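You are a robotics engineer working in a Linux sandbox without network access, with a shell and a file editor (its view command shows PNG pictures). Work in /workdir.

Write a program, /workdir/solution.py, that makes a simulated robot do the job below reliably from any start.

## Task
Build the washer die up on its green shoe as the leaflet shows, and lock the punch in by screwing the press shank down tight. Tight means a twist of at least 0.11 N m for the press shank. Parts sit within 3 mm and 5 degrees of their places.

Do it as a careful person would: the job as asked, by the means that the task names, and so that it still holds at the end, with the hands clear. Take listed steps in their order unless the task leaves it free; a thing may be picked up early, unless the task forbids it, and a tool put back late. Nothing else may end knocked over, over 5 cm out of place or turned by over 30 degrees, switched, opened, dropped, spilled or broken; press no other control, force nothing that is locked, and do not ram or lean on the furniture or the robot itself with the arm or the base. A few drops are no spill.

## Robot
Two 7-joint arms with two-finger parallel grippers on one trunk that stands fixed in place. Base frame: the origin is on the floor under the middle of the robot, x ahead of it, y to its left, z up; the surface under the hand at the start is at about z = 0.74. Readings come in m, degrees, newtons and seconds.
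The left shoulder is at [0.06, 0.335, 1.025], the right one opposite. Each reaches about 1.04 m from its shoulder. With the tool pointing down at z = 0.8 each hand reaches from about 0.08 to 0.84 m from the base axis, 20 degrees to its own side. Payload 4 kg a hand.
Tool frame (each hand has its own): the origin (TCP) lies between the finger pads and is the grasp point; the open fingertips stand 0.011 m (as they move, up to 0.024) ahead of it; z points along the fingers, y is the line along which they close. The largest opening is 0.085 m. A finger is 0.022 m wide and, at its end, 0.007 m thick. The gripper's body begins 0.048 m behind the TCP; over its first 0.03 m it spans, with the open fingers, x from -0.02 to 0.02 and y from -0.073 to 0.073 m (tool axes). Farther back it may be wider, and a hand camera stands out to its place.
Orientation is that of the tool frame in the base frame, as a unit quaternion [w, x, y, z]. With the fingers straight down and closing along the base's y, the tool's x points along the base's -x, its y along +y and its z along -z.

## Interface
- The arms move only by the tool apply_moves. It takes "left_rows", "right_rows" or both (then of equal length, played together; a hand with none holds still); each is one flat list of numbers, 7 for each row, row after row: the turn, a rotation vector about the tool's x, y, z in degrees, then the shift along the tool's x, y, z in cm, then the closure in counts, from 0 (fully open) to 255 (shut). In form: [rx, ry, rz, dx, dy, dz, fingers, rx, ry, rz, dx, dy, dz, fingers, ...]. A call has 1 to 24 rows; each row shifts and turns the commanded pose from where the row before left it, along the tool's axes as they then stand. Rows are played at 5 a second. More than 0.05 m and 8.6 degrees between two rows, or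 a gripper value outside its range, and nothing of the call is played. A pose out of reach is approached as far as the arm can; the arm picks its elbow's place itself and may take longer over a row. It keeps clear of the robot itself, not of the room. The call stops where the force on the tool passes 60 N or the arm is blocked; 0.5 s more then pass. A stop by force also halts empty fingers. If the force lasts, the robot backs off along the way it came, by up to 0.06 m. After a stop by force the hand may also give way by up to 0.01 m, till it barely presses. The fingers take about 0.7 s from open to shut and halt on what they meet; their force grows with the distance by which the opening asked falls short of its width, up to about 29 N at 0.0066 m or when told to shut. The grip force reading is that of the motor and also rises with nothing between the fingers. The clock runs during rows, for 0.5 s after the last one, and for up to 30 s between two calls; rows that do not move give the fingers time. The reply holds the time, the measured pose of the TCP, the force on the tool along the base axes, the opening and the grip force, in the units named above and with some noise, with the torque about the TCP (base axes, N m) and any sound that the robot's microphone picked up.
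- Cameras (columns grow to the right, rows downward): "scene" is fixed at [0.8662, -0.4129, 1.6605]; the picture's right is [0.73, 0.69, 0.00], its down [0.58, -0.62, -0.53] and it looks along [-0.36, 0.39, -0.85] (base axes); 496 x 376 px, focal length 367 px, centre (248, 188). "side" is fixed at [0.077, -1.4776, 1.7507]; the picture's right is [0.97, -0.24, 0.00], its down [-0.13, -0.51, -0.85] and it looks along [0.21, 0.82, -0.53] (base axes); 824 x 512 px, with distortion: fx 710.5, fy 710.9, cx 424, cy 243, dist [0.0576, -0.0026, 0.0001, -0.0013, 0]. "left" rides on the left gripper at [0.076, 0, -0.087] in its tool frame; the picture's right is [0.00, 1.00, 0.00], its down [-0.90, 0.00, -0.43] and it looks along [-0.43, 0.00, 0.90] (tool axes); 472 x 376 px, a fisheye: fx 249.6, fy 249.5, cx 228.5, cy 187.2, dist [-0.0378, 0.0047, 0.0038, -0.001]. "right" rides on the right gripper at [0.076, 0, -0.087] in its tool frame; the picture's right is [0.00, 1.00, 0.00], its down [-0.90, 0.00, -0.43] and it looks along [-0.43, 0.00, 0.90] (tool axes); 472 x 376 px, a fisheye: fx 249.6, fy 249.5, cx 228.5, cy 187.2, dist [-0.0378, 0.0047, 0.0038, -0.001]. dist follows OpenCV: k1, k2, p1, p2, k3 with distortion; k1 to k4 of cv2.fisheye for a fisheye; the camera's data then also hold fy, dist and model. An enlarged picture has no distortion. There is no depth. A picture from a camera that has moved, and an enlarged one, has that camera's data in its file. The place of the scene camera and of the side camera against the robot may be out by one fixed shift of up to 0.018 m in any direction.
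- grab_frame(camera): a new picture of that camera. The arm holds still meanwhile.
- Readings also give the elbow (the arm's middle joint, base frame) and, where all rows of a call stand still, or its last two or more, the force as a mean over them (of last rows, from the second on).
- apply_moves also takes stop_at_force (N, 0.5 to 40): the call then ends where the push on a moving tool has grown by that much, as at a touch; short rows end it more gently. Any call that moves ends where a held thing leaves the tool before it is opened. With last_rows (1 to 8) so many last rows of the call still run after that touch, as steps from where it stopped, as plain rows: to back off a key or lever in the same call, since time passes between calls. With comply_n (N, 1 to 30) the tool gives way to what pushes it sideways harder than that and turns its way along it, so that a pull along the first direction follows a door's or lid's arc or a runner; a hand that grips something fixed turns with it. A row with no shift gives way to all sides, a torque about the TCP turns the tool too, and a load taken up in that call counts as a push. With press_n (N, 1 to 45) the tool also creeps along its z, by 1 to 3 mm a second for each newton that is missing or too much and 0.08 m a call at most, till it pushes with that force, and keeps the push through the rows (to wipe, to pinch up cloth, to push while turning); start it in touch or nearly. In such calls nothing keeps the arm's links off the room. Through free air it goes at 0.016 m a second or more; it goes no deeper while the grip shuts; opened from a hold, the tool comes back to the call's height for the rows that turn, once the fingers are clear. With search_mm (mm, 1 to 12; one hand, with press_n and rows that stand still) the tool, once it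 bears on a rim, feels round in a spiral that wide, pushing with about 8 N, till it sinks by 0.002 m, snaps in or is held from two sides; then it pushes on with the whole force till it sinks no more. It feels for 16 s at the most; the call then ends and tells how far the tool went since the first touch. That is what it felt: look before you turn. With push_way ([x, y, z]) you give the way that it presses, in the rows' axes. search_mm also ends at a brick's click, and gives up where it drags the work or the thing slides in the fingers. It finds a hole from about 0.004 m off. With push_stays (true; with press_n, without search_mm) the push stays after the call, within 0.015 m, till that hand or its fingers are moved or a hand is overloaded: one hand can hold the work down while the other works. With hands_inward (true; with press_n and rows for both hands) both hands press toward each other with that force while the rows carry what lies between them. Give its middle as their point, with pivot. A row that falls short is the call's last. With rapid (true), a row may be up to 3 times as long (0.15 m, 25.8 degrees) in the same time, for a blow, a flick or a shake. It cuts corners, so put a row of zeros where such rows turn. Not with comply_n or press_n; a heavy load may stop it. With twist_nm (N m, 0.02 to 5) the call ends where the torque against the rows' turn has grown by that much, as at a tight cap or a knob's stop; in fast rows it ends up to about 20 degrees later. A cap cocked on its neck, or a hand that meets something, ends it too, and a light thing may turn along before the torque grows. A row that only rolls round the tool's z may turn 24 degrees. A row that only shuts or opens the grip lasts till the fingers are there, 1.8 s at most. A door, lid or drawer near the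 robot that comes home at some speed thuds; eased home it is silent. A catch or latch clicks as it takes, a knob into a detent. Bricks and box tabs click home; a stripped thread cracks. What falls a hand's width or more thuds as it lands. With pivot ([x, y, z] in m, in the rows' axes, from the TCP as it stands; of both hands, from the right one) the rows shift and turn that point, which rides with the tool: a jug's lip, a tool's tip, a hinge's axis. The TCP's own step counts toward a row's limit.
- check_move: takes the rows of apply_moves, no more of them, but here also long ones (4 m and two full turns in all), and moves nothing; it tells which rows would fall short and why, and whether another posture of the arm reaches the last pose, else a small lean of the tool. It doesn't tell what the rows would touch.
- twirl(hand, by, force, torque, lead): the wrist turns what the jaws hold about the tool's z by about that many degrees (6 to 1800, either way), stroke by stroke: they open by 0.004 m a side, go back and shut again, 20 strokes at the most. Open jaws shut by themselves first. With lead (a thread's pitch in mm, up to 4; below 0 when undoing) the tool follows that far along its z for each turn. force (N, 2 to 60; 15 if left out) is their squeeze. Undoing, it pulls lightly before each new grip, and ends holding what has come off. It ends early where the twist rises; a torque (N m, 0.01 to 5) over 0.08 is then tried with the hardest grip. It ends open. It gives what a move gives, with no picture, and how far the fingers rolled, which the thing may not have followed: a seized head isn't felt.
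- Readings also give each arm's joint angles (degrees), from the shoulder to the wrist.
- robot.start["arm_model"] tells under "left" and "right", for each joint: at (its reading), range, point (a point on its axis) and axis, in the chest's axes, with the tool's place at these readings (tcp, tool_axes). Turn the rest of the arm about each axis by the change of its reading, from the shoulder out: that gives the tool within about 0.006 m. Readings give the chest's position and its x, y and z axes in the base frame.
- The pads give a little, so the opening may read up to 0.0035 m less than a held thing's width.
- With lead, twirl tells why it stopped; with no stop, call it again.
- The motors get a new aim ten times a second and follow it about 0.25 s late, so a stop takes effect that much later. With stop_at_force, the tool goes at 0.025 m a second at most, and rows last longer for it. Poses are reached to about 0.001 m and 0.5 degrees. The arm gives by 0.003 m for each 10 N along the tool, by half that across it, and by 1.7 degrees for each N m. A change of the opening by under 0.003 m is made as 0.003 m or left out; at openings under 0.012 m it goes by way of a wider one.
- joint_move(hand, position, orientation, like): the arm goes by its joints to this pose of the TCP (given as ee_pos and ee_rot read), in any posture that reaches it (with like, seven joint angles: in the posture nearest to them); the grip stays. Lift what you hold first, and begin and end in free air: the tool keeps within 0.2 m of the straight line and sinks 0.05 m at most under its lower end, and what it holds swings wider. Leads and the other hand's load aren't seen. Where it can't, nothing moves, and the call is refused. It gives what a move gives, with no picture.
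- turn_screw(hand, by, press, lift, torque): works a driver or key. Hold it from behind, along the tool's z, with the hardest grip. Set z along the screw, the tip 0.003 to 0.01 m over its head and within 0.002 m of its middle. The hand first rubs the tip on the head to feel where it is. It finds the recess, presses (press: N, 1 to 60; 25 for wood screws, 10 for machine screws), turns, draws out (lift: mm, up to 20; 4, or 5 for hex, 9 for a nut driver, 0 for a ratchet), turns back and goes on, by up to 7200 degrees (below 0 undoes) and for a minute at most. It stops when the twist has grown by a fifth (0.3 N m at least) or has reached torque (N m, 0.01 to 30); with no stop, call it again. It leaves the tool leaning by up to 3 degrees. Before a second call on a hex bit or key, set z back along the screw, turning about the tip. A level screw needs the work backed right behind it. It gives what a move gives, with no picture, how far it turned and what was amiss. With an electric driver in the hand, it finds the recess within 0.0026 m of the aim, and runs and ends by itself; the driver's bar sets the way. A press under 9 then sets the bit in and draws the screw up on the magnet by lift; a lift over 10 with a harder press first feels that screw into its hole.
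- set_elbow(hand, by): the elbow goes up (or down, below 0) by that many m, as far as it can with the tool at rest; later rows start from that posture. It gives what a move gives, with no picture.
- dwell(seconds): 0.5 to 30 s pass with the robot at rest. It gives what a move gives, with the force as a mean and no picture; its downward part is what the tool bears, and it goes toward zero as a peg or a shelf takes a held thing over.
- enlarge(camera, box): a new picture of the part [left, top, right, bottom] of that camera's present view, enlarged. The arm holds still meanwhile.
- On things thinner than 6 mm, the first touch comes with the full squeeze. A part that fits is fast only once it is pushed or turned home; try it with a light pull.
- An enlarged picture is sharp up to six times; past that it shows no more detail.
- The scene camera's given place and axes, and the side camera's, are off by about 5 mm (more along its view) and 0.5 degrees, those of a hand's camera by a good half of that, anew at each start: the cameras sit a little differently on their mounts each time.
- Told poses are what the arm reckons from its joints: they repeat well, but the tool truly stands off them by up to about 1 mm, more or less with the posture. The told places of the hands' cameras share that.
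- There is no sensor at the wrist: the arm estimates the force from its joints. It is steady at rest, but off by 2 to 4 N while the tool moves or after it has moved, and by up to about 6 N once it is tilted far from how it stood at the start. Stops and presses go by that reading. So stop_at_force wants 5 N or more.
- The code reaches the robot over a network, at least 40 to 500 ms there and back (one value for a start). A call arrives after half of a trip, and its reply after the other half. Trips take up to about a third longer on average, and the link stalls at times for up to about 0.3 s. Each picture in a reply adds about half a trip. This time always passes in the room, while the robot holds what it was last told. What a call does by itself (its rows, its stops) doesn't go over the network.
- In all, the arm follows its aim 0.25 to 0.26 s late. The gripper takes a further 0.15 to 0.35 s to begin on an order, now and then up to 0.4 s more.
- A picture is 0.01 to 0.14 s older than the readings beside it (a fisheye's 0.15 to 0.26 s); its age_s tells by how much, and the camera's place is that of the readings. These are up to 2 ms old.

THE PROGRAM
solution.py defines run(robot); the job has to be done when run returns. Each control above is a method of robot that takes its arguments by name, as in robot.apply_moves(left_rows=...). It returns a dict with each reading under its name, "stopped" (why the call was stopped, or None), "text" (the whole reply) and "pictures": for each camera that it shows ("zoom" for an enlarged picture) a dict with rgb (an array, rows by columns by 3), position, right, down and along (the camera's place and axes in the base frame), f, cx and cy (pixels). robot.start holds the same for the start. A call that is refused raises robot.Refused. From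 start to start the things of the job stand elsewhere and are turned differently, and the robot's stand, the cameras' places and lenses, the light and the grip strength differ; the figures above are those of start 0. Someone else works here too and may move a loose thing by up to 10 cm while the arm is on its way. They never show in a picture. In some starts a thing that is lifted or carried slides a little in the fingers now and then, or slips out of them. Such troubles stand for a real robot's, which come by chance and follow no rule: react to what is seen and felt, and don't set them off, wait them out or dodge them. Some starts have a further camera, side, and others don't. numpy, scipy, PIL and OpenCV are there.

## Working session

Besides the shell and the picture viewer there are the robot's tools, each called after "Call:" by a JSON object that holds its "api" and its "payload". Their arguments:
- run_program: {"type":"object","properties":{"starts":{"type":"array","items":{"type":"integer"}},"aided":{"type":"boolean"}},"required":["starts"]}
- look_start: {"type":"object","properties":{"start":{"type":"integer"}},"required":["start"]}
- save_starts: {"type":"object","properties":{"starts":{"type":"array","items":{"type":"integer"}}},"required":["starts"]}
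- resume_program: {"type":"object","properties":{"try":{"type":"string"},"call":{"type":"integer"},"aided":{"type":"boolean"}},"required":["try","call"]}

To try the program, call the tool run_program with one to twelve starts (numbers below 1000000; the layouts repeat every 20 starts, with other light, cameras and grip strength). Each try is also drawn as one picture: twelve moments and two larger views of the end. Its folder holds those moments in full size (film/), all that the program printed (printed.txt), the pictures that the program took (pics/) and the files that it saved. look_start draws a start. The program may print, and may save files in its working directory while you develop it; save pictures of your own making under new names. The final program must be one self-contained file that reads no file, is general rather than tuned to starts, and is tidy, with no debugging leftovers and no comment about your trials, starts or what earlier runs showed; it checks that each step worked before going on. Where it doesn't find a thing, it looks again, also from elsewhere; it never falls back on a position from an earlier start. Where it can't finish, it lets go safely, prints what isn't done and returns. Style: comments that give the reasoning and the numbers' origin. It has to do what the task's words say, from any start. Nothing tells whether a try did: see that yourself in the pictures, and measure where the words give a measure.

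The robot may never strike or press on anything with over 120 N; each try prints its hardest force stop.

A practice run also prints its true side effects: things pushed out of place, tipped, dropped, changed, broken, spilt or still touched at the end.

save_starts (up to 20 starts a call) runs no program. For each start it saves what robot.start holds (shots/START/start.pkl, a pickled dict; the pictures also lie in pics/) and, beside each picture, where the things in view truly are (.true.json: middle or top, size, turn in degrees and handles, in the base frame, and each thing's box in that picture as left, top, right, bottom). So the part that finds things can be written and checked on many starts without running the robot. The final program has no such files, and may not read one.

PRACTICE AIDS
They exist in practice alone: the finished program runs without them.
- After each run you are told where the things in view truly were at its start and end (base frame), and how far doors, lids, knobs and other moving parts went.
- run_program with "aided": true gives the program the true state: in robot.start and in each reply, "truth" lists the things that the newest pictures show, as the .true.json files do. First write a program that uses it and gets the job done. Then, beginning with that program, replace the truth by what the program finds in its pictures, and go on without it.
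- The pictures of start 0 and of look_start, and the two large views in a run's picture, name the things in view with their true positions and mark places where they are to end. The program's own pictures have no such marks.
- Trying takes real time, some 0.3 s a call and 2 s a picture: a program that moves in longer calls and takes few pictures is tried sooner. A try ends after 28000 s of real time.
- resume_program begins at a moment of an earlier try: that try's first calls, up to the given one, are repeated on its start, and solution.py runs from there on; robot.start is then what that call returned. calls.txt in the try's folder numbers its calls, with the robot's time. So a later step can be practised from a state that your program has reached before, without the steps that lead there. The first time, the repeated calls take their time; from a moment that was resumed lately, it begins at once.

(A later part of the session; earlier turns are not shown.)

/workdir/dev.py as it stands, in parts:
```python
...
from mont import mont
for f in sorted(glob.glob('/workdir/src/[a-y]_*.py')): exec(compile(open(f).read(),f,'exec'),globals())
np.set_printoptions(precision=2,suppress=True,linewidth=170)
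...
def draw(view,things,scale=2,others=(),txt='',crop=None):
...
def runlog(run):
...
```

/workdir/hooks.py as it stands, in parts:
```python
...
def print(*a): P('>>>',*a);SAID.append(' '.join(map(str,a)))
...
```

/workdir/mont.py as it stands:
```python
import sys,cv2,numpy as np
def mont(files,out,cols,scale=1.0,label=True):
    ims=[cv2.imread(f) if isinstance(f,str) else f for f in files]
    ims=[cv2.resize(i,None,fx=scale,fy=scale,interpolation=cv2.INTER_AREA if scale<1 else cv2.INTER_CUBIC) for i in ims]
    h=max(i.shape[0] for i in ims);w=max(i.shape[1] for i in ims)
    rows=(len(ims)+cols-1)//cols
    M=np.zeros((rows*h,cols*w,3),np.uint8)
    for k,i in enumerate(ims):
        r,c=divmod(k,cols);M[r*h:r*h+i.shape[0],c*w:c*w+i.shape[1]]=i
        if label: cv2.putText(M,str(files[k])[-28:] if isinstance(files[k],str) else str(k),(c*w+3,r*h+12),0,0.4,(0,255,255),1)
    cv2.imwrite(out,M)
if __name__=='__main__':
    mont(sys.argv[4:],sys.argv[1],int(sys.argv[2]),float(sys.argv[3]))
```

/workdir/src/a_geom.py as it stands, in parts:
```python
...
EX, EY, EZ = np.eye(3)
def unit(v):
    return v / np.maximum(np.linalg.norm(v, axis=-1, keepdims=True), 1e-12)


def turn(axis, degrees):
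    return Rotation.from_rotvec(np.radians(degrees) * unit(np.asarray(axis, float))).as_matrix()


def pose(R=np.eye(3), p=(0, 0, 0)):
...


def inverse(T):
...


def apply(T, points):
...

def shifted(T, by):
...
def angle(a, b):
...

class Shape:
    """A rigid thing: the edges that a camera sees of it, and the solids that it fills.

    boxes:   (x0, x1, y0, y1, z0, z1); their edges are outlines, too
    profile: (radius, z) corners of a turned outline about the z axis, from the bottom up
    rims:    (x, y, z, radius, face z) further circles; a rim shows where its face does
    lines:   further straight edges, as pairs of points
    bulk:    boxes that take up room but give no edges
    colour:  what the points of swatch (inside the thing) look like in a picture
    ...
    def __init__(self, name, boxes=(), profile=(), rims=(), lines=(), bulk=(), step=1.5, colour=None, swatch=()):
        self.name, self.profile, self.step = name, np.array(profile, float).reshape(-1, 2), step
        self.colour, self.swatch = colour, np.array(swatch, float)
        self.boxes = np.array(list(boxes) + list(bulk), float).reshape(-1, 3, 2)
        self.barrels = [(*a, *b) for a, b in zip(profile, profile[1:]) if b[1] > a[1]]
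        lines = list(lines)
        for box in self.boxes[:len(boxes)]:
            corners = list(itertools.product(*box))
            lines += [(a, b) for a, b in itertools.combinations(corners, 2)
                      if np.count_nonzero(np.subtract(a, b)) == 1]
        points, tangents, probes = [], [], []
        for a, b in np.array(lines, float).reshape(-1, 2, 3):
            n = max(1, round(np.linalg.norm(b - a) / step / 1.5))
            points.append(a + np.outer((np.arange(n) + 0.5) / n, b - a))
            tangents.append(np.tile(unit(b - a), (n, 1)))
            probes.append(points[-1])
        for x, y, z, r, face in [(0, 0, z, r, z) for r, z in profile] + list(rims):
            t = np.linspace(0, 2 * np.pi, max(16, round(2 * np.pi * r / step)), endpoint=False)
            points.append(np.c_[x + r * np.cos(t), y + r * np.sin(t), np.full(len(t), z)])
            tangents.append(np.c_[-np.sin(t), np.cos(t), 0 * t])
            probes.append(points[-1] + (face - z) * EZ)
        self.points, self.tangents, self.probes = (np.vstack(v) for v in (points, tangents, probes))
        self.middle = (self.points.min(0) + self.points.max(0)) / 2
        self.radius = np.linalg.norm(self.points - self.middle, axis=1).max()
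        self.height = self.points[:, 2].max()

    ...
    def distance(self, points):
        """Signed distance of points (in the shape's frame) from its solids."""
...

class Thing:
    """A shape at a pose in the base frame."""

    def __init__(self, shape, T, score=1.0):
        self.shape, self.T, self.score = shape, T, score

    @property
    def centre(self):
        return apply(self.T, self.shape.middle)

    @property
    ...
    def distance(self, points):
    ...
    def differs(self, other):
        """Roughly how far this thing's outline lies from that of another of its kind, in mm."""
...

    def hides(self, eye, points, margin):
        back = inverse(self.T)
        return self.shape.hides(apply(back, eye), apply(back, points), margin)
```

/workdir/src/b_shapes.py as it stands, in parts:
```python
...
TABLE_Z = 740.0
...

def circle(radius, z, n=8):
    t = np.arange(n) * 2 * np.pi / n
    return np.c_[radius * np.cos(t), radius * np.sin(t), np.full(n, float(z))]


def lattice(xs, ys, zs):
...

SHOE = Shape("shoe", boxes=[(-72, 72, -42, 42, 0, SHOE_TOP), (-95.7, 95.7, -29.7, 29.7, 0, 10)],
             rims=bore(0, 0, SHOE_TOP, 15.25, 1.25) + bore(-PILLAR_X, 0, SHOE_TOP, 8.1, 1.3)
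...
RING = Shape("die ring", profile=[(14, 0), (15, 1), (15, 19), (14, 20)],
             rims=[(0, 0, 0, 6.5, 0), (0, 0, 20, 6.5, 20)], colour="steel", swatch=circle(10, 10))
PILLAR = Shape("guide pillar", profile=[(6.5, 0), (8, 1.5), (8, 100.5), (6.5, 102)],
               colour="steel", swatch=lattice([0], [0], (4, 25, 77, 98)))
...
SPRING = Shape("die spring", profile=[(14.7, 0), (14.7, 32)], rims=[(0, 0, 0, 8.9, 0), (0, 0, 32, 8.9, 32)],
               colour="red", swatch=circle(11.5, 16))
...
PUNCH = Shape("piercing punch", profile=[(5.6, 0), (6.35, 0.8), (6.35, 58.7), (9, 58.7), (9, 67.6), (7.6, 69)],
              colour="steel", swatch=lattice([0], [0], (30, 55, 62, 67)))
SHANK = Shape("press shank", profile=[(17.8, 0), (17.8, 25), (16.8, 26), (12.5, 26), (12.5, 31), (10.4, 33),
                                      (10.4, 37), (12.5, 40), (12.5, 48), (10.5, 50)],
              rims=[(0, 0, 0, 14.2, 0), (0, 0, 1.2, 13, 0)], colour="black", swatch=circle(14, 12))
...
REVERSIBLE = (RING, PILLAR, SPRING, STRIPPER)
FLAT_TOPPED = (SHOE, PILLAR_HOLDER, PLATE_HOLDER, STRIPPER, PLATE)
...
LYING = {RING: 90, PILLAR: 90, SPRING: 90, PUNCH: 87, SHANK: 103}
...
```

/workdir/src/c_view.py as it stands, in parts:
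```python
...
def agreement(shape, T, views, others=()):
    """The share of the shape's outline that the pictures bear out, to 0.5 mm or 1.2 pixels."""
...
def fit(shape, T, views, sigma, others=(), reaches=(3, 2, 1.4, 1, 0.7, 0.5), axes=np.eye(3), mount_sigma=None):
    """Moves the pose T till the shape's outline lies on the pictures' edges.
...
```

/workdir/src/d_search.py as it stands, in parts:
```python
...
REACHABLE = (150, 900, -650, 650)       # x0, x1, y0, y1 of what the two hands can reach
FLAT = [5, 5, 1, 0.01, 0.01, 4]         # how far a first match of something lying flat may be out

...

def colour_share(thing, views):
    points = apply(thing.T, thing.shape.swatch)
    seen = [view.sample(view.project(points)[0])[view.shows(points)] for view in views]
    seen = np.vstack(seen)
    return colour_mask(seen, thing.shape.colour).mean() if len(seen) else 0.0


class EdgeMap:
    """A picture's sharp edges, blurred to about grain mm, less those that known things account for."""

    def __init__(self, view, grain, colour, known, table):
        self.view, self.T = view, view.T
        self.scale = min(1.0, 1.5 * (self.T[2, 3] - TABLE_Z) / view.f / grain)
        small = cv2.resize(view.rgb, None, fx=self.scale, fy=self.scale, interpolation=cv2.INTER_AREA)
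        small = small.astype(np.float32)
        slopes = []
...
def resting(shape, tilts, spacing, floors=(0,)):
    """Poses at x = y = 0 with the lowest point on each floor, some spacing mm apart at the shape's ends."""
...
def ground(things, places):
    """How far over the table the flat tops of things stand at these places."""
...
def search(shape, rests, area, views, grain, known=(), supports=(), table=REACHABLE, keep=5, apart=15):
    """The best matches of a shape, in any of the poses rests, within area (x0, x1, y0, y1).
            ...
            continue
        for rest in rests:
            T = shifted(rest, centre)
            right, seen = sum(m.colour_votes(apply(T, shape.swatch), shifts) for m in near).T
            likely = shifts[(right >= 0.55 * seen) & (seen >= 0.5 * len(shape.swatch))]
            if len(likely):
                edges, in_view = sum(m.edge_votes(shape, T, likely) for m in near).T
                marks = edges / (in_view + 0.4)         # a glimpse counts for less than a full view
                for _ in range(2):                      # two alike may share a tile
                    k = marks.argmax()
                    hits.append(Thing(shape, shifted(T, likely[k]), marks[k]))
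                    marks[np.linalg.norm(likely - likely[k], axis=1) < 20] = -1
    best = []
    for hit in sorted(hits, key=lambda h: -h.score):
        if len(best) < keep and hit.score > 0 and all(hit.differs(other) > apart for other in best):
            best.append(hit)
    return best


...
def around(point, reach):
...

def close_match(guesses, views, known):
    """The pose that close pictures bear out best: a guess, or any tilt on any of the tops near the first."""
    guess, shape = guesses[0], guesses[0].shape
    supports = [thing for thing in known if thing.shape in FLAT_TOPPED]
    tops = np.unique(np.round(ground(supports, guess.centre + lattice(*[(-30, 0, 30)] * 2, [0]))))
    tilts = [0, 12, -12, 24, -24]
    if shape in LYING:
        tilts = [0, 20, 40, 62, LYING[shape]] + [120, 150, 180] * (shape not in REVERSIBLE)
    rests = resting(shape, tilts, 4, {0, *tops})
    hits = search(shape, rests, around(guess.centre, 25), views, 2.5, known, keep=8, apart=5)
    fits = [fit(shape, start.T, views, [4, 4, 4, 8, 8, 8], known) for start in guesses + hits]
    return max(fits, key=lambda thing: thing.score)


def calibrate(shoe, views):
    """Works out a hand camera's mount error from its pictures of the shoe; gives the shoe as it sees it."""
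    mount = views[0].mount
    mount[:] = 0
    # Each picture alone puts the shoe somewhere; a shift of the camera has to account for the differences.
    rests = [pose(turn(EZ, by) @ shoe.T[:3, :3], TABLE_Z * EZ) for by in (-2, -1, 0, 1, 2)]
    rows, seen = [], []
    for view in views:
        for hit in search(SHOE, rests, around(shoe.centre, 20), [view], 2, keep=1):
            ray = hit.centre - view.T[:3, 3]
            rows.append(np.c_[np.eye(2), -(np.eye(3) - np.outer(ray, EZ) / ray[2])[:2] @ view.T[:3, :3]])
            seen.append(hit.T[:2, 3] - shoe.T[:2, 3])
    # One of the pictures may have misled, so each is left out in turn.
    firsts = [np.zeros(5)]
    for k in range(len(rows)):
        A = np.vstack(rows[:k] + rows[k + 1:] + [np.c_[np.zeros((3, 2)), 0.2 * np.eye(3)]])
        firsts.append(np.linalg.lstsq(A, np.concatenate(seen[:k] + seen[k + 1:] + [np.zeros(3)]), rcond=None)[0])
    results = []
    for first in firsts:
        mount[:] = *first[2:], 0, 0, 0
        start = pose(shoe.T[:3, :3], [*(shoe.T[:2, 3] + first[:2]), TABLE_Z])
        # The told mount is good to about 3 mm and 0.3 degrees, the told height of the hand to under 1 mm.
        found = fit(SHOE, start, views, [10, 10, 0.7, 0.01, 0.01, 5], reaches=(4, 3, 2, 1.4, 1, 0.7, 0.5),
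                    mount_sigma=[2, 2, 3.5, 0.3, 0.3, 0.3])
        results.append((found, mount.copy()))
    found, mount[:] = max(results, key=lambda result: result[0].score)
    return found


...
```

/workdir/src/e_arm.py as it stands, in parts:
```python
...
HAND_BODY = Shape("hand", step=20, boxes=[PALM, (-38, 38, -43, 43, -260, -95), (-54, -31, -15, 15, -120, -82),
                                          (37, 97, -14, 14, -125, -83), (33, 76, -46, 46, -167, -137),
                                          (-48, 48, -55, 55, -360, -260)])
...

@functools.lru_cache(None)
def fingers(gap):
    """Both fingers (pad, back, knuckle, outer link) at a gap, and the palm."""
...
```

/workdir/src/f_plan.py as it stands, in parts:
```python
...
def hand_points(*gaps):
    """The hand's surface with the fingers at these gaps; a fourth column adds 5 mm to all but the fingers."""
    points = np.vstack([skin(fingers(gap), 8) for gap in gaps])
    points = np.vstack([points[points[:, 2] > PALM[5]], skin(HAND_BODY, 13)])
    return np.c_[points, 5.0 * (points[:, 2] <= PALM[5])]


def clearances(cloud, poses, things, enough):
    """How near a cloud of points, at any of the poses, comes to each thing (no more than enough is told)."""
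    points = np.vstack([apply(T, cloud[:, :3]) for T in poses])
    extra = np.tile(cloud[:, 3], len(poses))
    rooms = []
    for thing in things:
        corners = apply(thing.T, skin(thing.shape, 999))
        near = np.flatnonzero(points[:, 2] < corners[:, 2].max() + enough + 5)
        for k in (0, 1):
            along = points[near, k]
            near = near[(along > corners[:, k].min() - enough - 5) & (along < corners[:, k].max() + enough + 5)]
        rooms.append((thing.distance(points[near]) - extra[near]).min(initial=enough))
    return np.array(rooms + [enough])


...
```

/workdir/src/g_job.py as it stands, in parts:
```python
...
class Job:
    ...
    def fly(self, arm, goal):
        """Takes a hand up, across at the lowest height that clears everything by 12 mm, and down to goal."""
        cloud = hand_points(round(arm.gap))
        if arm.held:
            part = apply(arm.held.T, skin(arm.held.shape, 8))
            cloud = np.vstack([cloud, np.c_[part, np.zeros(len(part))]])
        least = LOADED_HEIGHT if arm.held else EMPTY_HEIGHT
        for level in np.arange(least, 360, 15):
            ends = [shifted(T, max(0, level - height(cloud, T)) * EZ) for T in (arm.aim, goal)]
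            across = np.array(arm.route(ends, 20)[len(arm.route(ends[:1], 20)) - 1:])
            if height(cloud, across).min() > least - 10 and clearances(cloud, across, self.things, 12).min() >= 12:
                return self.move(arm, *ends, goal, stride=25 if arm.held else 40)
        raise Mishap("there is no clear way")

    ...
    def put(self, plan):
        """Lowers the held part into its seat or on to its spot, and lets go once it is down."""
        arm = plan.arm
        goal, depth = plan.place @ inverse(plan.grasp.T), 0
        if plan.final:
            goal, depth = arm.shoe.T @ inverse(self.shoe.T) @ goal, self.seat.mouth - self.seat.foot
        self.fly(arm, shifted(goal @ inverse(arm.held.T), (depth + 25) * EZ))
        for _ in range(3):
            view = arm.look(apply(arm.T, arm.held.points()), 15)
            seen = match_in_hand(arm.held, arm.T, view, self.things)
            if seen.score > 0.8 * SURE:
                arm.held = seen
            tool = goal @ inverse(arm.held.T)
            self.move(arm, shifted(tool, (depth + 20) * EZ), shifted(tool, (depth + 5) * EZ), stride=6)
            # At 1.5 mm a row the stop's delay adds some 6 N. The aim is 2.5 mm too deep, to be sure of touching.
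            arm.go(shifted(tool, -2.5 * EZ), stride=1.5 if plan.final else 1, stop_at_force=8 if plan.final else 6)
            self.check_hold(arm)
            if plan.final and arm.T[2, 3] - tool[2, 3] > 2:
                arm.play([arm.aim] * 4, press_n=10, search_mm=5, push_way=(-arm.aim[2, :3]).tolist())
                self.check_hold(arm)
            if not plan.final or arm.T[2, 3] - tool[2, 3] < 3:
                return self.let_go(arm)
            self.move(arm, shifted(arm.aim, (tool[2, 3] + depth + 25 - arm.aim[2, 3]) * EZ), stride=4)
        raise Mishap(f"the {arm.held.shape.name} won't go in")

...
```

View /workdir/v/a.png

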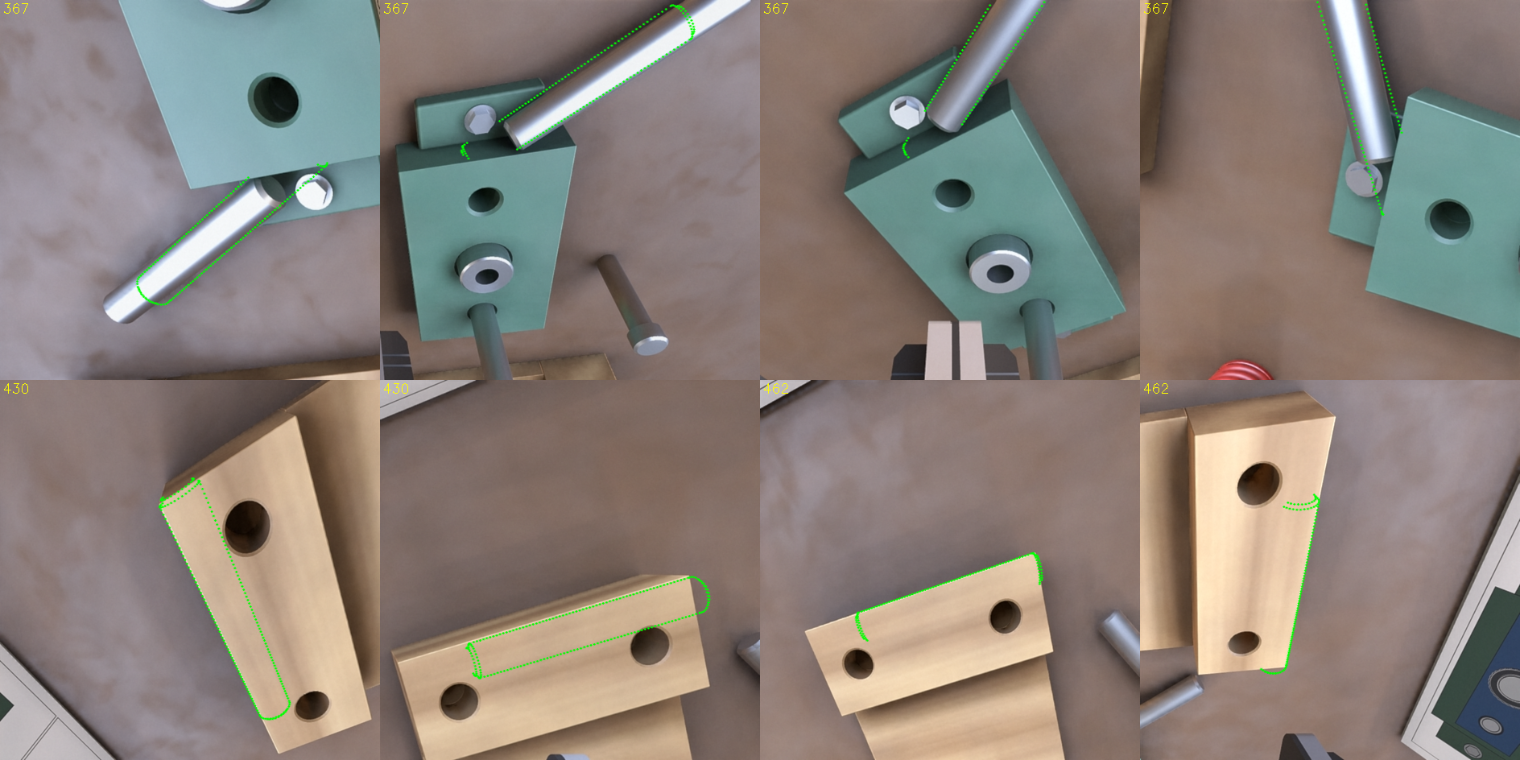

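```bash
cd /workdir; cat > anom.sh <<'EOF'
#!/bin/bash
# context round mishaps
grep -v overview runs/$1/log.txt | cut -c1-210 | grep -B${2:-4} -A${3:-2} -E '>>> (Trying|Stopped)'
EOF
chmod +x anom.sh; ./anom.sh 019_start2 4 3; echo; ./anom.sh 019_start3 2 3 | head -48; grep -c check: runs/019*/log.txt; grep -h -E 'final=False' runs/019*/log.txt | cut -c1-200; ls -la --time-style=full-iso runs/019*/log.txt
```

```text
[ 632.5]   close(2) press shank at [ 652.9 -494.8  764.7] tilt 0.3 score 0.64 err [ 0.9  0.2 -0.3] true tilt 0 from [ 651.7 -494.4  765. ] 1s
[ 632.5] PLAN press shank right final=True pitch 0 w 35.6 cost 0.0 pick [ 652.8 -494.8  776.5] lean 0 [619.  60. -42.] place [ 575.7 -100.4  872.7] lean 0 [590.  65. -55.] 0s
[ 640.8]   hover d [-0.5  0.1  0.4] press shank at [ 652.5 -494.8  765.1] tilt 0.1 score 0.68 err [0.5 0.2 0.1] true tilt 0
[ 646.0]   picked gap 0.0 joints [-24.  58. -18.  66.  18.  58.  46.]
[ 646.0] >>> Trying again: the fingers shut to 0 mm on a part 36 mm wide.
[ 653.7]   close(2) press shank at [ 652.8 -495.2  764.7] tilt 1.4 score 0.00 err [-14.2 -63.2  -0.3] true tilt 0 from [ 652.9 -494.8  764.7] 0s
[ 653.7] SURVEY
[ 703.3]   close(2) press shank at [ 667.6 -431.3  764.9] tilt 0.3 score 0.64 err [ 0.6  0.7 -0.1] true tilt 0 from [ 668.  -432.1  765.2] 1s

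[ 403.1]     apply_moves left [ 306.6 -251.2  808.6] F [ 0.3  1.9 -0.7] [ 57.  59. -23.  59.  21.  66.  31.] stopped in row 5 (left hand): the held thing left the tool; the commanded pose is now the measured on
[ 403.1]   picked gap 29.6 joints [ 57.  59. -23.  59.  21.  66.  31.]
[ 403.1] >>> Trying again: the part slipped out of the fingers.
[ 418.3]   close(2) stripper plate at [ 305.8 -251.1  768. ] tilt 0.3 score 0.58 err [-0.2 -0.1  0. ] true tilt 0 from [ 306.  -251.   767.5] 1s
[ 423.6] PLAN stripper plate left final=True pitch 0 w 39.6 cost 0.6 pick [ 305.8 -251.   783.3] lean 0 [638.  61.  37.] place [426.  -49.6 796.2] lean 0 [538.  49.  28.] 0s
[ 433.1]   hover d [ 1.  -0.1 -0.3] stripper plate at [ 306.8 -251.2  767.7] tilt 0.4 score 0.65 err [ 0.8 -0.2 -0.3] true tilt 0
--
[ 693.8]   picked gap 18.1 joints [ 18.  40.  -3.  83.   3.  57. -73.]
[ 695.6]     apply_moves right [ 520.2 -117.9  917. ] F [ 0.7 -1.2  0.5] [ 18.  34. -11.  85.   8.  61. -55.] heard: thud stopped in row 6 (right hand): the held thing left the tool; the commanded pose is now t
[ 695.6] >>> Trying again: the part slipped out of the fingers.
[ 703.4]   close(2) piercing punch at [545.1 -92.8 762.2] tilt 66.5 score 0.18 err [-36.9 -29.8  14.2] true tilt 87 from [ 520.6 -118.2  774.6] 1s
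[ 715.9]   close(4) piercing punch at [545.  -91.3 762.1] tilt 66.5 score 0.11 err [-37.  -28.3  14.1] true tilt 87 from [ 520.6 -118.2  774.6] 1s
[ 715.9] SURVEY
--
[ 864.8]   hover d [-1.8  0.  -0. ] piercing punch at [574.6 -63.3 750.2] tilt 89.0 score 0.17 err [-7.4 -0.3  2.2] true tilt 87
[ 864.8]   picked gap 34.0 joints [ 17.  61. -46.  62.  47.  79.  37.]
[ 864.8] >>> Trying again: the piercing punch is no longer where it was.
[ 875.7]   close(2) piercing punch at [578.4 -62.9 749.7] tilt 89.4 score 0.32 err [-3.6  0.1  1.7] true tilt 87 from [575.4 -63.5 750.2] 1s
[ 875.7] PLAN piercing punch right final=False pitch 80 w 18 cost 2.2 pick [574.1 -30.4 769.8] lean 9 [622.  65. -46.] place [ 587.1 -162.7  807.5] lean 80 [ 640.   89. -137.] 1s
[ 886.0]   hover d [ 2.2  0.9 -1.2] piercing punch at [580.5 -62.  749.4] tilt 87.9 score 0.55 err [-1.5  1.   1.4] true tilt 87
[ 894.5]   picked gap 18.1 joints [ 15.  62. -46.  64.  48.  75.  38.]
[ 896.3]     apply_moves right [576.7 -34.4 862.7] F [ 0.8 -1.8  0.7] [ 12.  59. -49.  62.  46.  80.  40.] stopped in row 4 (right hand): the held thing left the tool; the commanded pose is now the measured one
[ 896.3] >>> Trying again: the part slipped out of the fingers.
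[ 906.2]   close(2) piercing punch at [575.9 -41.  750.2] tilt 87.8 score 0.31 err [-3.1 -0.   2.2] true tilt 87 from [578.4 -62.9 749.7] 1s
[ 906.2] PLAN piercing punch right final=False pitch 80 w 18 cost 2.2 pick [572.6  -9.  771.2] lean 8 [631.  66. -45.] place [ 587.1 -162.7  807.5] lean 80 [ 640.   89. -137.] 1s
[ 916.8]   hover d [ 1.9  0.9 -0.6] piercing punch at [578.1 -40.1 749.9] tilt 87.2 score 0.61 err [-0.9  0.9  1.9] true tilt 87
--
[1020.7]   hover d [-0.  -0.4 -0.1] piercing punch at [420.6 -47.3 818.2] tilt 7.9 score 0.44 err [-3.4  2.7  0.2] true tilt 0
[1031.7]   picked gap 20.3 joints [ 23.  53. -46.  73.  33.  75.  51.]
[1031.7] >>> Trying again: the fingers shut to 20 mm on a part 18 mm wide.
[1039.7]   close(2) piercing punch at [426.9 -49.8 816.5] tilt 0.4 score 0.67 err [ 0.9  0.2 -1.5] true tilt 0 from [420.6 -47.  818.2] 1s
[1047.1] PLAN press shank right final=False pitch 60 w 35.6 cost 1.6 pick [ 527.8 -268.8  773. ] lean 43 [664.  98.  18.] place [ 606.2 -219.2  767.6] lean 60 [ 641.   79. -131.] 2s
[1057.1]   hover d [0.7 0.6 0.4] press shank at [ 523.  -265.   758.2] tilt 102.6 score 0.68 err [0.  1.  0.2] true tilt 103
--
[1330.3]   let go: foot None F [ 2.  -1.6  2.3] joints [ 27.  33. -16.  98.  11.  51.  49.]
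[1341.8]   close(2) press shank at [423.2 -50.1 857.1] tilt 0.4 score 0.67 err [-1.8 -0.1  1.1] true tilt 0 from [426.  -49.6 857. ] 0s
[1341.8] >>> Stopped, as the press shank could not be screwed down tight. Not done: fitting the press shank, tightening the press shank.
[1346.4] >>> END t=1346 cpu=124
runs/019_start1/log.txt:0
runs/019_start2/log.txt:0
runs/019_start3/log.txt:0
runs/019_start4/log.txt:0
[ 555.1] PLAN press shank right final=False pitch 110 w 35.6 cost 0.0 pick [ 729.1 -339.   772.8] lean 7 [639.  56. -11.] place [ 649.  -504.3  772.1] lean 7 [620.  59. -84.] 2s
[ 591.6] PLAN press shank right final=False pitch 60 w 35.6 cost 0.6 pick [ 656.4 -485.3  769.8] lean 43 [650.  85. -46.] place [ 644.9 -506.2  771.9] lean 60 [ 615.   67. -131.] 1s
[ 853.7] PLAN piercing punch right final=False pitch 80 w 18 cost 2.2 pick [571.  -31.1 770.6] lean 9 [618.  64. -46.] place [ 587.1 -162.7  807.5] lean 80 [ 640.   89. -137.] 1s
[ 875.7] PLAN piercing punch right final=False pitch 80 w 18 cost 2.2 pick [574.1 -30.4 769.8] lean 9 [622.  65. -46.] place [ 587.1 -162.7  807.5] lean 80 [ 640.   89. -137.] 1s
[ 906.2] PLAN piercing punch right final=False pitch 80 w 18 cost 2.2 pick [572.6  -9.  771.2] lean 8 [631.  66. -45.] place [ 587.1 -162.7  807.5] lean 80 [ 640.   89. -137.] 1s
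[1047.1] PLAN press shank right final=False pitch 60 w 35.6 cost 1.6 pick [ 527.8 -268.8  773. ] lean 43 [664.  98.  18.] place [ 606.2 -219.2  767.6] lean 60 [ 641.   79. -131.] 2s
[ 691.0] PLAN press shank right final=False pitch 130 w 35.6 cost 0.6 pick [ 657.3 -276.3  784.3] lean 50 [601.  60.  58.] place [ 581.3 -449.4  773.5] lean 27 [ 582.   59. -116.] 3s
[ 741.1] PLAN press shank right final=False pitch 60 w 35.6 cost 1.6 pick [ 591.1 -427.2  772.4] lean 44 [527.  72. -33.] place [ 617.1 -509.1  767.6] lean 60 [ 661.   83. -130.] 1s
-rw-r--r-- 1 agent agent  8253 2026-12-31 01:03:50.338844558 +0000 runs/019_start1/log.txt
-rw-r--r-- 1 agent agent 14731 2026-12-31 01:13:33.478869154 +0000 runs/019_start2/log.txt
-rw-r--r-- 1 agent agent 18747 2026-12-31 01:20:40.254887154 +0000 runs/019_start3/log.txt
-rw-r--r-- 1 agent agent 13156 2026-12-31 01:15:07.246873109 +0000 runs/019_start4/log.txt
```

```bash
cd /workdir; sed -n '/^\[ 715.9/,/^\[1047/p' runs/019_start3/log.txt | cut -c1-200 | sed -n '1,14p;24,40p'; cat > t17.py <<'EOF'
from dev import *
L=runlog('019_start3')
ims=[]
for l in L:
    if l['tag']=='close' and 850<l['t']<1015:
        r=l['r'][0]
        for v in l['views']: ims.append(draw(v,[r],1.3,l['known'],f"{l['t']:.0f}",crop=25))
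ims=[cv2.resize(i,None,fx=330/max(i.shape),fy=330/max(i.shape),interpolation=cv2.INTER_AREA) for i in ims]
mont(ims,'v/a.png',4,1,False)
EOF
python3 t17.py
```

```text
[ 715.9]   close(4) piercing punch at [545.  -91.3 762.1] tilt 66.5 score 0.11 err [-37.  -28.3  14.1] true tilt 87 from [ 520.6 -118.2  774.6] 1s
[ 715.9] SURVEY
[ 764.4]  overview piercing punch: [577. -66. 747.] 0.34 [311. 199. 762.] 0.24 [579. -86. 747.] 0.24 7s
[ 790.0]   close(2) piercing punch at [575.6 -64.9 750.2] tilt 93.1 score 0.28 err [-6.4 -1.9  2.2] true tilt 87 from [576.9 -65.8 746.8] 1s
[ 800.8]   close(4) piercing punch at [577.1 -63.  746.9] tilt 86.5 score 0.24 err [-4.9 -0.  -1.1] true tilt 87 from [576.9 -65.8 746.8] 2s
[ 817.7]   close(2) piercing punch at [291.4 196.5 741. ] tilt 84.6 score 0.20 err [-290.6  259.5   -7. ] true tilt 87 from [310.8 199.4 762.4] 1s
[ 828.9]   close(4) piercing punch at [291.8 196.3 740. ] tilt 90.1 score 0.14 err [-290.2  259.3   -8. ] true tilt 87 from [310.8 199.4 762.4] 2s
[ 853.7]   close(2) piercing punch at [575.4 -63.5 750.2] tilt 88.9 score 0.34 err [-6.6 -0.5  2.2] true tilt 87 from [579.1 -86.4 747.4] 1s
[ 853.7] PLAN piercing punch right final=False pitch 80 w 18 cost 2.2 pick [571.  -31.1 770.6] lean 9 [618.  64. -46.] place [ 587.1 -162.7  807.5] lean 80 [ 640.   89. -137.] 1s
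[ 864.8]   hover d [-1.8  0.  -0. ] piercing punch at [574.6 -63.3 750.2] tilt 89.0 score 0.17 err [-7.4 -0.3  2.2] true tilt 87
[ 864.8]   picked gap 34.0 joints [ 17.  61. -46.  62.  47.  79.  37.]
[ 864.8] >>> Trying again: the piercing punch is no longer where it was.
[ 875.7]   close(2) piercing punch at [578.4 -62.9 749.7] tilt 89.4 score 0.32 err [-3.6  0.1  1.7] true tilt 87 from [575.4 -63.5 750.2] 1s
[ 875.7] PLAN piercing punch right final=False pitch 80 w 18 cost 2.2 pick [574.1 -30.4 769.8] lean 9 [622.  65. -46.] place [ 587.1 -162.7  807.5] lean 80 [ 640.   89. -137.] 1s
[ 937.0]   let go: foot [ 582.6 -142.4  741.6] F [ 1.9 -1.2  8.1] joints [-36. 105. -85.  57.  18.  80. 100.]
[ 953.3]   close(2) piercing punch at [ 582.6 -141.8  775.3] tilt 0.1 score 0.68 err [-0.4  0.2  1.3] true tilt 0 from [ 582.  -143.6  774.5] 1s
[ 953.3] PLAN piercing punch right final=True pitch 0 w 18 cost 2.2 pick [ 582.5 -141.9  824.9] lean 0 [568.  57.   9.] place [426.  -49.6 866. ] lean 0 [489.  52.  18.] 1s
[ 962.2]   hover d [0.7 0.4 0.1] piercing punch at [ 583.3 -141.3  775.4] tilt 0.2 score 0.60 err [0.3 0.7 1.4] true tilt 0
[ 970.3]   picked gap 17.7 joints [ -2.  51. -44.  77.  36.  67. -17.]
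[ 974.6]   inhand d [ 0.2 -0.3 -0.4] ang [-1.1 -0.  -0. ] piercing punch at [423.6 -49.1 900.6] tilt 1.2 score 0.61 err [-0.4  0.9  0.6] true tilt 1
[ 988.3]     apply_moves right [423.8 -49.6 867.4] F [ 2.1 -1.   1.8] [  8.  41. -48.  98.  35.  57. -29.] stopped in row 20 (right hand): the force on the tool changed by as much as was asked; the co
[ 988.3]   let go: foot [423.5 -48.7 783.8] F [ 2.1 -1.   1.8] joints [  8.  41. -48.  98.  35.  57. -29.]
[1000.0]   close(2) piercing punch at [420.6 -47.  818.2] tilt 7.9 score 0.46 err [-3.4  3.   0.2] true tilt 0 from [426.  -49.6 816.4] 1s
[1012.1]     joint_move right [ 450.2 -470.1 1060. ] F [-0.4 -0.7  1.1] [-42.  17. -31.  86.   9.  79. 146.] 
[1012.1] PLAN piercing punch left final=True pitch 0 w 18 cost 2.2 pick [426.5 -50.4 867.3] lean 8 [593.  70.  65.] place [426.  -49.6 866. ] lean 0 [552.  58.  89.] 2s
[1020.7]   hover d [-0.  -0.4 -0.1] piercing punch at [420.6 -47.3 818.2] tilt 7.9 score 0.44 err [-3.4  2.7  0.2] true tilt 0
[1031.7]   picked gap 20.3 joints [ 23.  53. -46.  73.  33.  75.  51.]
[1031.7] >>> Trying again: the fingers shut to 20 mm on a part 18 mm wide.
[1039.7]   close(2) piercing punch at [426.9 -49.8 816.5] tilt 0.4 score 0.67 err [ 0.9  0.2 -1.5] true tilt 0 from [420.6 -47.  818.2] 1s
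[1047.1] PLAN press shank right final=False pitch 60 w 35.6 cost 1.6 pick [ 527.8 -268.8  773. ] lean 43 [664.  98.  18.] place [ 606.2 -219.2  767.6] lean 60 [ 641.   79. -131.] 2s
```

View /workdir/v/a.png

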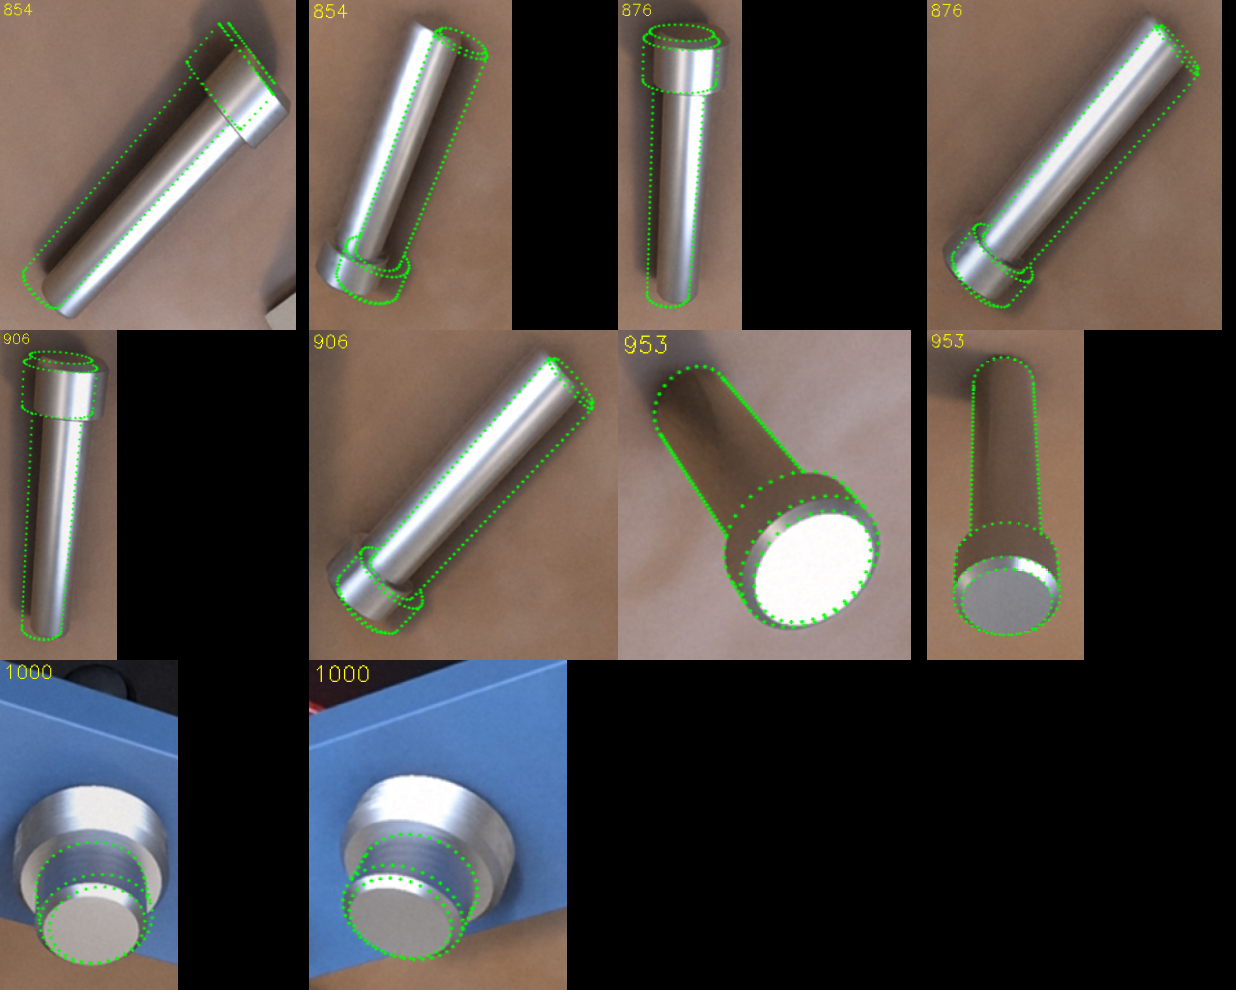

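```bash
cd /workdir; cat > ed.py <<'EOF'
A,B,C,D,E,F,G,H=['/workdir/src/'+n+'.py' for n in 'a_geom b_shapes c_view d_search e_arm f_plan g_job'.split()]+['/workdir/hooks.py']
def sub(f,a,b):
    s=open(f).read(); assert s.count(a)==1,(f,a,s.count(a)); open(f,'w').write(s.replace(a,b))
def between(f,a,b,new):
    s=open(f).read(); i=s.index(a); j=s.index(b,i+1) if b else len(s); open(f,'w').write(s[:i]+new+s[j:])
EOF
python3 - <<'EOF'
from ed import *
sub(A,'''        self.barrels = [(*a''','''        self.bores = {(x, y, r) for x, y, _, r, _ in rims}
        self.barrels = [(*a''')
sub(A,'''

class Thing:''','''
    def depth(self, points):
        """How deep points lie in the shape's material, which leaves out its bores."""
        walls = [np.hypot(points[:, 0] - x, points[:, 1] - y) - r for x, y, r in self.bores]
        return np.min([-self.distance(points)] + walls, 0)

    @functools.lru_cache(None)
    def skin(self, spacing):
        """Points on the surface, spacing mm apart at most."""
        def spaced(a, b):
            return np.linspace(a, b, int(np.ceil((b - a) / spacing)) + 1)

        grids = [(lattice(*[spaced(a, b) for a, b in box]), box) for box in self.boxes]
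        points = [grid[(grid[:, :, None] == box).any((1, 2))] for grid, box in grids]
        points += [circle(max(r0, r1), z, 12) for r0, z0, r1, z1 in self.barrels for z in spaced(z0, z1)]
        return np.vstack(points)


class Thing:''')
sub(A,'''    def hides(self, eye, points, margin):
        back''','''    def overlap(self, others):
        """How deep this thing would stick in the table or in one of the others."""
        skin = self.shape.skin(6)
        points = apply(self.T, skin[self.shape.depth(skin) > -0.5])
        return max([TABLE_Z - points[:, 2].min()]
                   + [other.shape.depth(apply(inverse(other.T), points)).max() for other in others])

    def hides(self, eye, points, margin):
        back''')
s=open(B).read(); i=s.index('def circle(');j=s.index('SHOE = Shape'); blk=s[i:j]; open(B,'w').write(s[:i]+s[j:])
sub(A,'class Shape:',blk+'class Shape:')
between(F,'@functools.lru_cache(None)\ndef skin','@functools.lru_cache(None)\ndef hand_points','')
sub(F,'skin(fingers(gap), 8)','fingers(gap).skin(8)');sub(F,'skin(HAND_BODY, 13)','HAND_BODY.skin(13)');sub(F,'skin(thing.shape, 999)','thing.shape.skin(999)')
sub(G,'skin(arm.held.shape, 8)','arm.held.shape.skin(8)')
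between(D,'def colour_share','class EdgeMap','')
sub(D,'''                for _ in range(2):                      # two alike may share a tile''','''                for _ in range(3):''')
sub(D,'marks[np.linalg.norm(likely - likely[k], axis=1) < 20] = -1','marks[np.linalg.norm(likely - likely[k], axis=1) < apart] = -1')
sub(D,'''    for hit in sorted(hits, key=lambda h: -h.score):
        if len(best) < keep and hit.score > 0 and all(hit.differs(other) > apart for other in best):
            best.append(hit)
''','''    for hit in sorted(hits, key=lambda h: -h.score)[:100 * keep]:
        if len(best) < keep and hit.score > 0 and all(hit.differs(other) > apart for other in best):
            best += [hit] * bool(shape not in LYING or hit.overlap(known) < 7)
''')
between(D,'def close_match','def calibrate','''def close_match(guesses, views, known, reach):
    """The pose that close pictures bear out best: a guess, or any tilt on any top within reach of the first."""
    guess, shape = guesses[0], guesses[0].shape

    def settle(T, sigma, reaches=(3, 2, 1.4, 1, 0.7, 0.5)):
        thing = fit(shape, T, views, sigma, known, reaches)
        # A match that sticks in something else has borrowed that thing's edges.
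        thing.score *= np.clip(1 - (thing.overlap(known) - 3) / 4, 0, 1)
        return thing

    def best_of(starts):
        # Most parts rest just as a start has it, and holding them to that keeps the fit off false edges.
        fits = [settle(start.T, sigma) for start in starts for sigma in ([4, 4, 0.7, 0.3, 0.3, 8], [4, 4, 4, 8, 8, 8])]
        return max(fits, key=lambda thing: thing.score)

    supports = [thing for thing in known if thing.shape in FLAT_TOPPED]
    tops = np.unique(np.round(ground(supports, guess.centre + lattice(*[np.linspace(-1, 1, 5) * (reach + 15)] * 2, [0]))))
    step = np.degrees(4 / shape.radius)
    if shape in LYING:
        level, aslant = [0, LYING[shape], 180], np.arange(step, 90 if shape in REVERSIBLE else 180, 1.5 * step)
    else:
        level, aslant = [0], [-24, -16, -8, 8, 16, 24]
    best = best_of(guesses)
    for tilts in (level, aslant):
        rests = resting(shape, tilts, 4, {0, *tops})
        hits = search(shape, rests, around(guess.centre, reach), views, 2.5, known, keep=10, apart=4)
        best = max(best, best_of(hits or guesses), key=lambda thing: thing.score)
        # Glints on steel make edges, too; fresh starts round about get the fit off them.
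        for _ in range(4):
            x, y, z = best.T[:3, :3].T
            shifts = [by * way for way in (x, y, unit(x + y), unit(x - y)) for by in (-5, -2.5, 2.5, 5)]
            shifts += [by * z for by in (-15, -9, -4, 4, 9, 15)]
            fresh = max([settle(shifted(best.T, shift), [2, 2, 2, 3, 3, 3], (1.4, 1, 0.6)) for shift in shifts],
                        key=lambda thing: thing.score)
            if fresh.score < best.score + 0.02:
                break
            best = fresh
        if best.score > CLEAR:
            break
    return best


''')
sub(D,'''FLAT = [5, 5''','''CLEAR = 0.55
FLAT = [5, 5''')
EOF
cat > t18.py <<'EOF'
from dev import *
import collections
mode=sys.argv[1]
for run in sys.argv[2:]:
  L=runlog(run)
  for i,l in enumerate(L):
    if l['tag']!='close': continue
    g=l['guesses'];old=l['r'][0]
    def err(r):
        c=[t for t in l['truth'] if t['name']==r.shape.name]
        if not c: return 999,0
        t=min(c,key=lambda t:np.linalg.norm(np.array(t['centre'])*1000-r.centre)); tl=angle(r.axis,EZ)
        return np.linalg.norm(r.centre-np.array(t['centre'])*1000), min(abs(tl-t['tilt']),abs(180-tl-t['tilt']) if r.shape in REVERSIBLE else 999)
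    if mode=='false':
        if i%3: continue
        out=[]
        for S in (RING,PILLAR,SPRING,PUNCH,SHANK):
            if S is old.shape: continue
            T=shifted(resting(S,[0],999)[0],old.centre*[1,1,0]); r=close_match([Thing(S,T)],l['views'],l['known'],25)
            out.append(f"{S.name[-6:]} {r.score:.2f}{'*' if err(r)[0]<5 else ''}")
        print(run,round(l['t']),old.shape.name,'|',' '.join(out),flush=True);continue
    if mode=='hard' and err(old)[0]<2.6 and err(old)[1]<2: continue
    t0=time.process_time();r=close_match(g,l['views'],l['known'],25)
    print(run,round(l['t']),r.shape.name,len(l['views']),'old %.2f err %.1f/%.1f'%(old.score,*err(old)),'new %.2f err %.1f/%.1f'%(r.score,*err(r)),'ov %.1f'%r.overlap(l['known']),'%.0fs'%(time.process_time()-t0),flush=True)
EOF
export OMP_NUM_THREADS=1; (python3 t18.py hard 018 019_start1 019_start2 > v/o1.txt &  python3 t18.py hard 019_start3 019_start4 > v/o2.txt; wait); cat v/o1.txt v/o2.txt
```

```text
018 205 guide pillar 2 old 0.72 err 3.2/3.7 new 0.63 err 1.6/1.6 ov 1.8 2s
018 441 guide pillar 2 old 0.73 err 3.0/2.8 new 0.70 err 3.0/2.8 ov 3.2 2s
018 570 die spring 2 old 0.02 err 56.7/87.2 new 0.02 err 56.7/87.2 ov 0.8 2s
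019_start1 360 guide pillar 2 old 0.27 err 22.6/5.0 new 0.31 err 23.6/0.6 ov -3.8 7s
019_start1 367 guide pillar 4 old 0.27 err 22.6/4.0 new 0.26 err 3.3/2.9 ov 2.4 13s
019_start1 430 guide pillar 2 old 0.34 err 146.0/6.5 new 0.36 err 145.9/51.7 ov 3.0 6s
019_start1 462 guide pillar 2 old 0.56 err 145.9/6.9 new 0.29 err 139.7/7.0 ov 5.1 5s
019_start1 492 guide pillar 2 old 0.55 err 146.3/6.3 new 0.28 err 150.3/6.2 ov -2.5 6s
019_start1 521 guide pillar 2 old 0.55 err 145.7/6.6 new 0.25 err 152.0/9.7 ov -1.1 6s
019_start1 552 guide pillar 2 old 0.47 err 145.9/6.9 new 0.30 err 148.0/6.3 ov -4.6 5s
019_start1 579 guide pillar 2 old 0.38 err 146.9/6.9 new 0.31 err 169.4/6.6 ov 2.8 6s
019_start1 608 guide pillar 2 old 0.38 err 146.8/6.9 new 0.28 err 154.7/7.0 ov 1.4 5s
019_start1 637 guide pillar 2 old 0.39 err 147.4/7.0 new 0.31 err 149.4/6.8 ov 2.1 6s
019_start1 666 guide pillar 2 old 0.38 err 147.5/6.9 new 0.33 err 173.7/7.0 ov 1.7 6s
019_start1 694 guide pillar 2 old 0.58 err 156.7/5.5 new 0.29 err 139.4/7.0 ov 5.1 5s
019_start2 654 press shank 2 old 0.00 err 64.7/1.4 new 0.05 err 40.5/97.0 ov -1.0 3s
019_start2 886 press shank 2 old 0.31 err 4.8/0.7 new 0.68 err 0.6/0.1 ov -1.5 2s
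019_start2 914 press shank 2 old 0.34 err 2.1/2.9 new 0.69 err 0.9/0.2 ov -1.9 2s
019_start3 703 piercing punch 2 old 0.18 err 49.5/20.5 new 0.18 err 49.6/20.5 ov -2.6 4s
019_start3 716 piercing punch 4 old 0.11 err 48.7/20.5 new 0.11 err 48.7/20.5 ov -2.6 8s
019_start3 790 piercing punch 2 old 0.28 err 7.0/6.1 new 0.30 err 9.1/8.6 ov -2.4 6s
019_start3 801 piercing punch 4 old 0.24 err 5.1/0.5 new 0.49 err 0.8/0.8 ov 0.1 11s
019_start3 818 piercing punch 2 old 0.20 err 389.6/2.4 new 0.20 err 385.8/2.9 ov -1.1 7s
019_start3 829 piercing punch 4 old 0.14 err 389.2/3.1 new 0.11 err 367.1/1.7 ov 0.9 13s
019_start3 854 piercing punch 2 old 0.34 err 7.0/1.9 new 0.48 err 0.9/0.7 ov -0.4 5s
019_start3 876 piercing punch 2 old 0.32 err 4.0/2.4 new 0.46 err 1.2/1.2 ov 0.9 5s
019_start3 906 piercing punch 2 old 0.31 err 3.8/0.8 new 0.43 err 0.7/0.7 ov 0.7 5s
019_start3 1000 piercing punch 2 old 0.46 err 4.5/7.9 new 0.58 err 1.1/0.0 ov 0.6 2s
019_start4 480 stripper plate 2 old 0.52 err 0.9/3.0 new 0.52 err 0.9/3.0 ov 0.4 3s
019_start4 991 press shank 2 old 0.30 err 4.8/0.7 new 0.68 err 0.5/0.2 ov -0.6 3s
019_start4 1023 press shank 2 old 0.31 err 2.2/2.6 new 0.66 err 1.1/0.4 ov -1.1 3s
```

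```bash
cd /workdir; cat > t17.py <<'EOF'
from dev import *
L=runlog('019_start1')
l=[l for l in L if l['tag']=='close' and round(l['t'])==367][0]
print([t for t in l['truth'] if 'pillar' in t['name']])
best=None
for yaw in range(50,64,2):
  T=pose(turn(EZ,yaw)@turn(EY,97)); T=shifted(T,np.array([633,151,754])-apply(T,PILLAR.middle))
  r=fit(PILLAR,T,l['views'],[2,2,2,3,3,3],l['known'],(1.4,1,.6)); print(yaw,r.centre,r.score,[round(agreement(PILLAR,r.T,[v],l['known']),2) for v in l['views']])
  if best is None or r.score>best.score: best=r
ims=[draw(v,[best],1.3,l['known'],crop=25) for v in l['views']]
ims=[cv2.resize(i,None,fx=380/max(i.shape),fy=380/max(i.shape),interpolation=cv2.INTER_AREA) for i in ims]
mont(ims,'v/a.png',4,1,False)
EOF
python3 t17.py
```

```text
[{'name': 'guide pillar', 'centre': [0.633, 0.151, 0.754], 'size': [0.016, 0.016, 0.102], 'yaw': -56.0, 'tilt': 83, 'foot_top_z': [0.736, 0.772]}, {'name': 'guide pillar', 'centre': [0.575, 0.004, 0.796], 'size': [0.016, 0.016, 0.102], 'yaw': -119.0, 'tilt': 0, 'foot_top_z': [0.745, 0.847]}, {'name': 'pillar holder', 'centre': [0.639, 0.284, 0.76], 'size': [0.132, 0.184, 0.04], 'yaw': -93.0, 'tilt': 0, 'foot_top_z': [0.74, 0.78]}]
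50 [633.46 151.7  754.  ] 0.08196490096165057 [np.float64(0.07), np.float64(0.07), np.float64(0.06), np.float64(0.08)]
52 [632.97 151.08 753.87] 0.08733386123474828 [np.float64(0.07), np.float64(0.08), np.float64(0.06), np.float64(0.07)]
54 [632.92 150.69 754.13] 0.0780855093754438 [np.float64(0.04), np.float64(0.08), np.float64(0.08), np.float64(0.07)]
56 [632.8  150.55 754.01] 0.06948738628381296 [np.float64(0.04), np.float64(0.08), np.float64(0.05), np.float64(0.07)]
58 [632.52 151.02 754.29] 0.06401952091626475 [np.float64(0.03), np.float64(0.07), np.float64(0.07), np.float64(0.07)]
60 [632.81 150.75 753.71] 0.05458165109636302 [np.float64(0.02), np.float64(0.07), np.float64(0.05), np.float64(0.05)]
62 [632.92 151.06 754.1 ] 0.05236952614837283 [np.float64(0.02), np.float64(0.05), np.float64(0.06), np.float64(0.06)]
```

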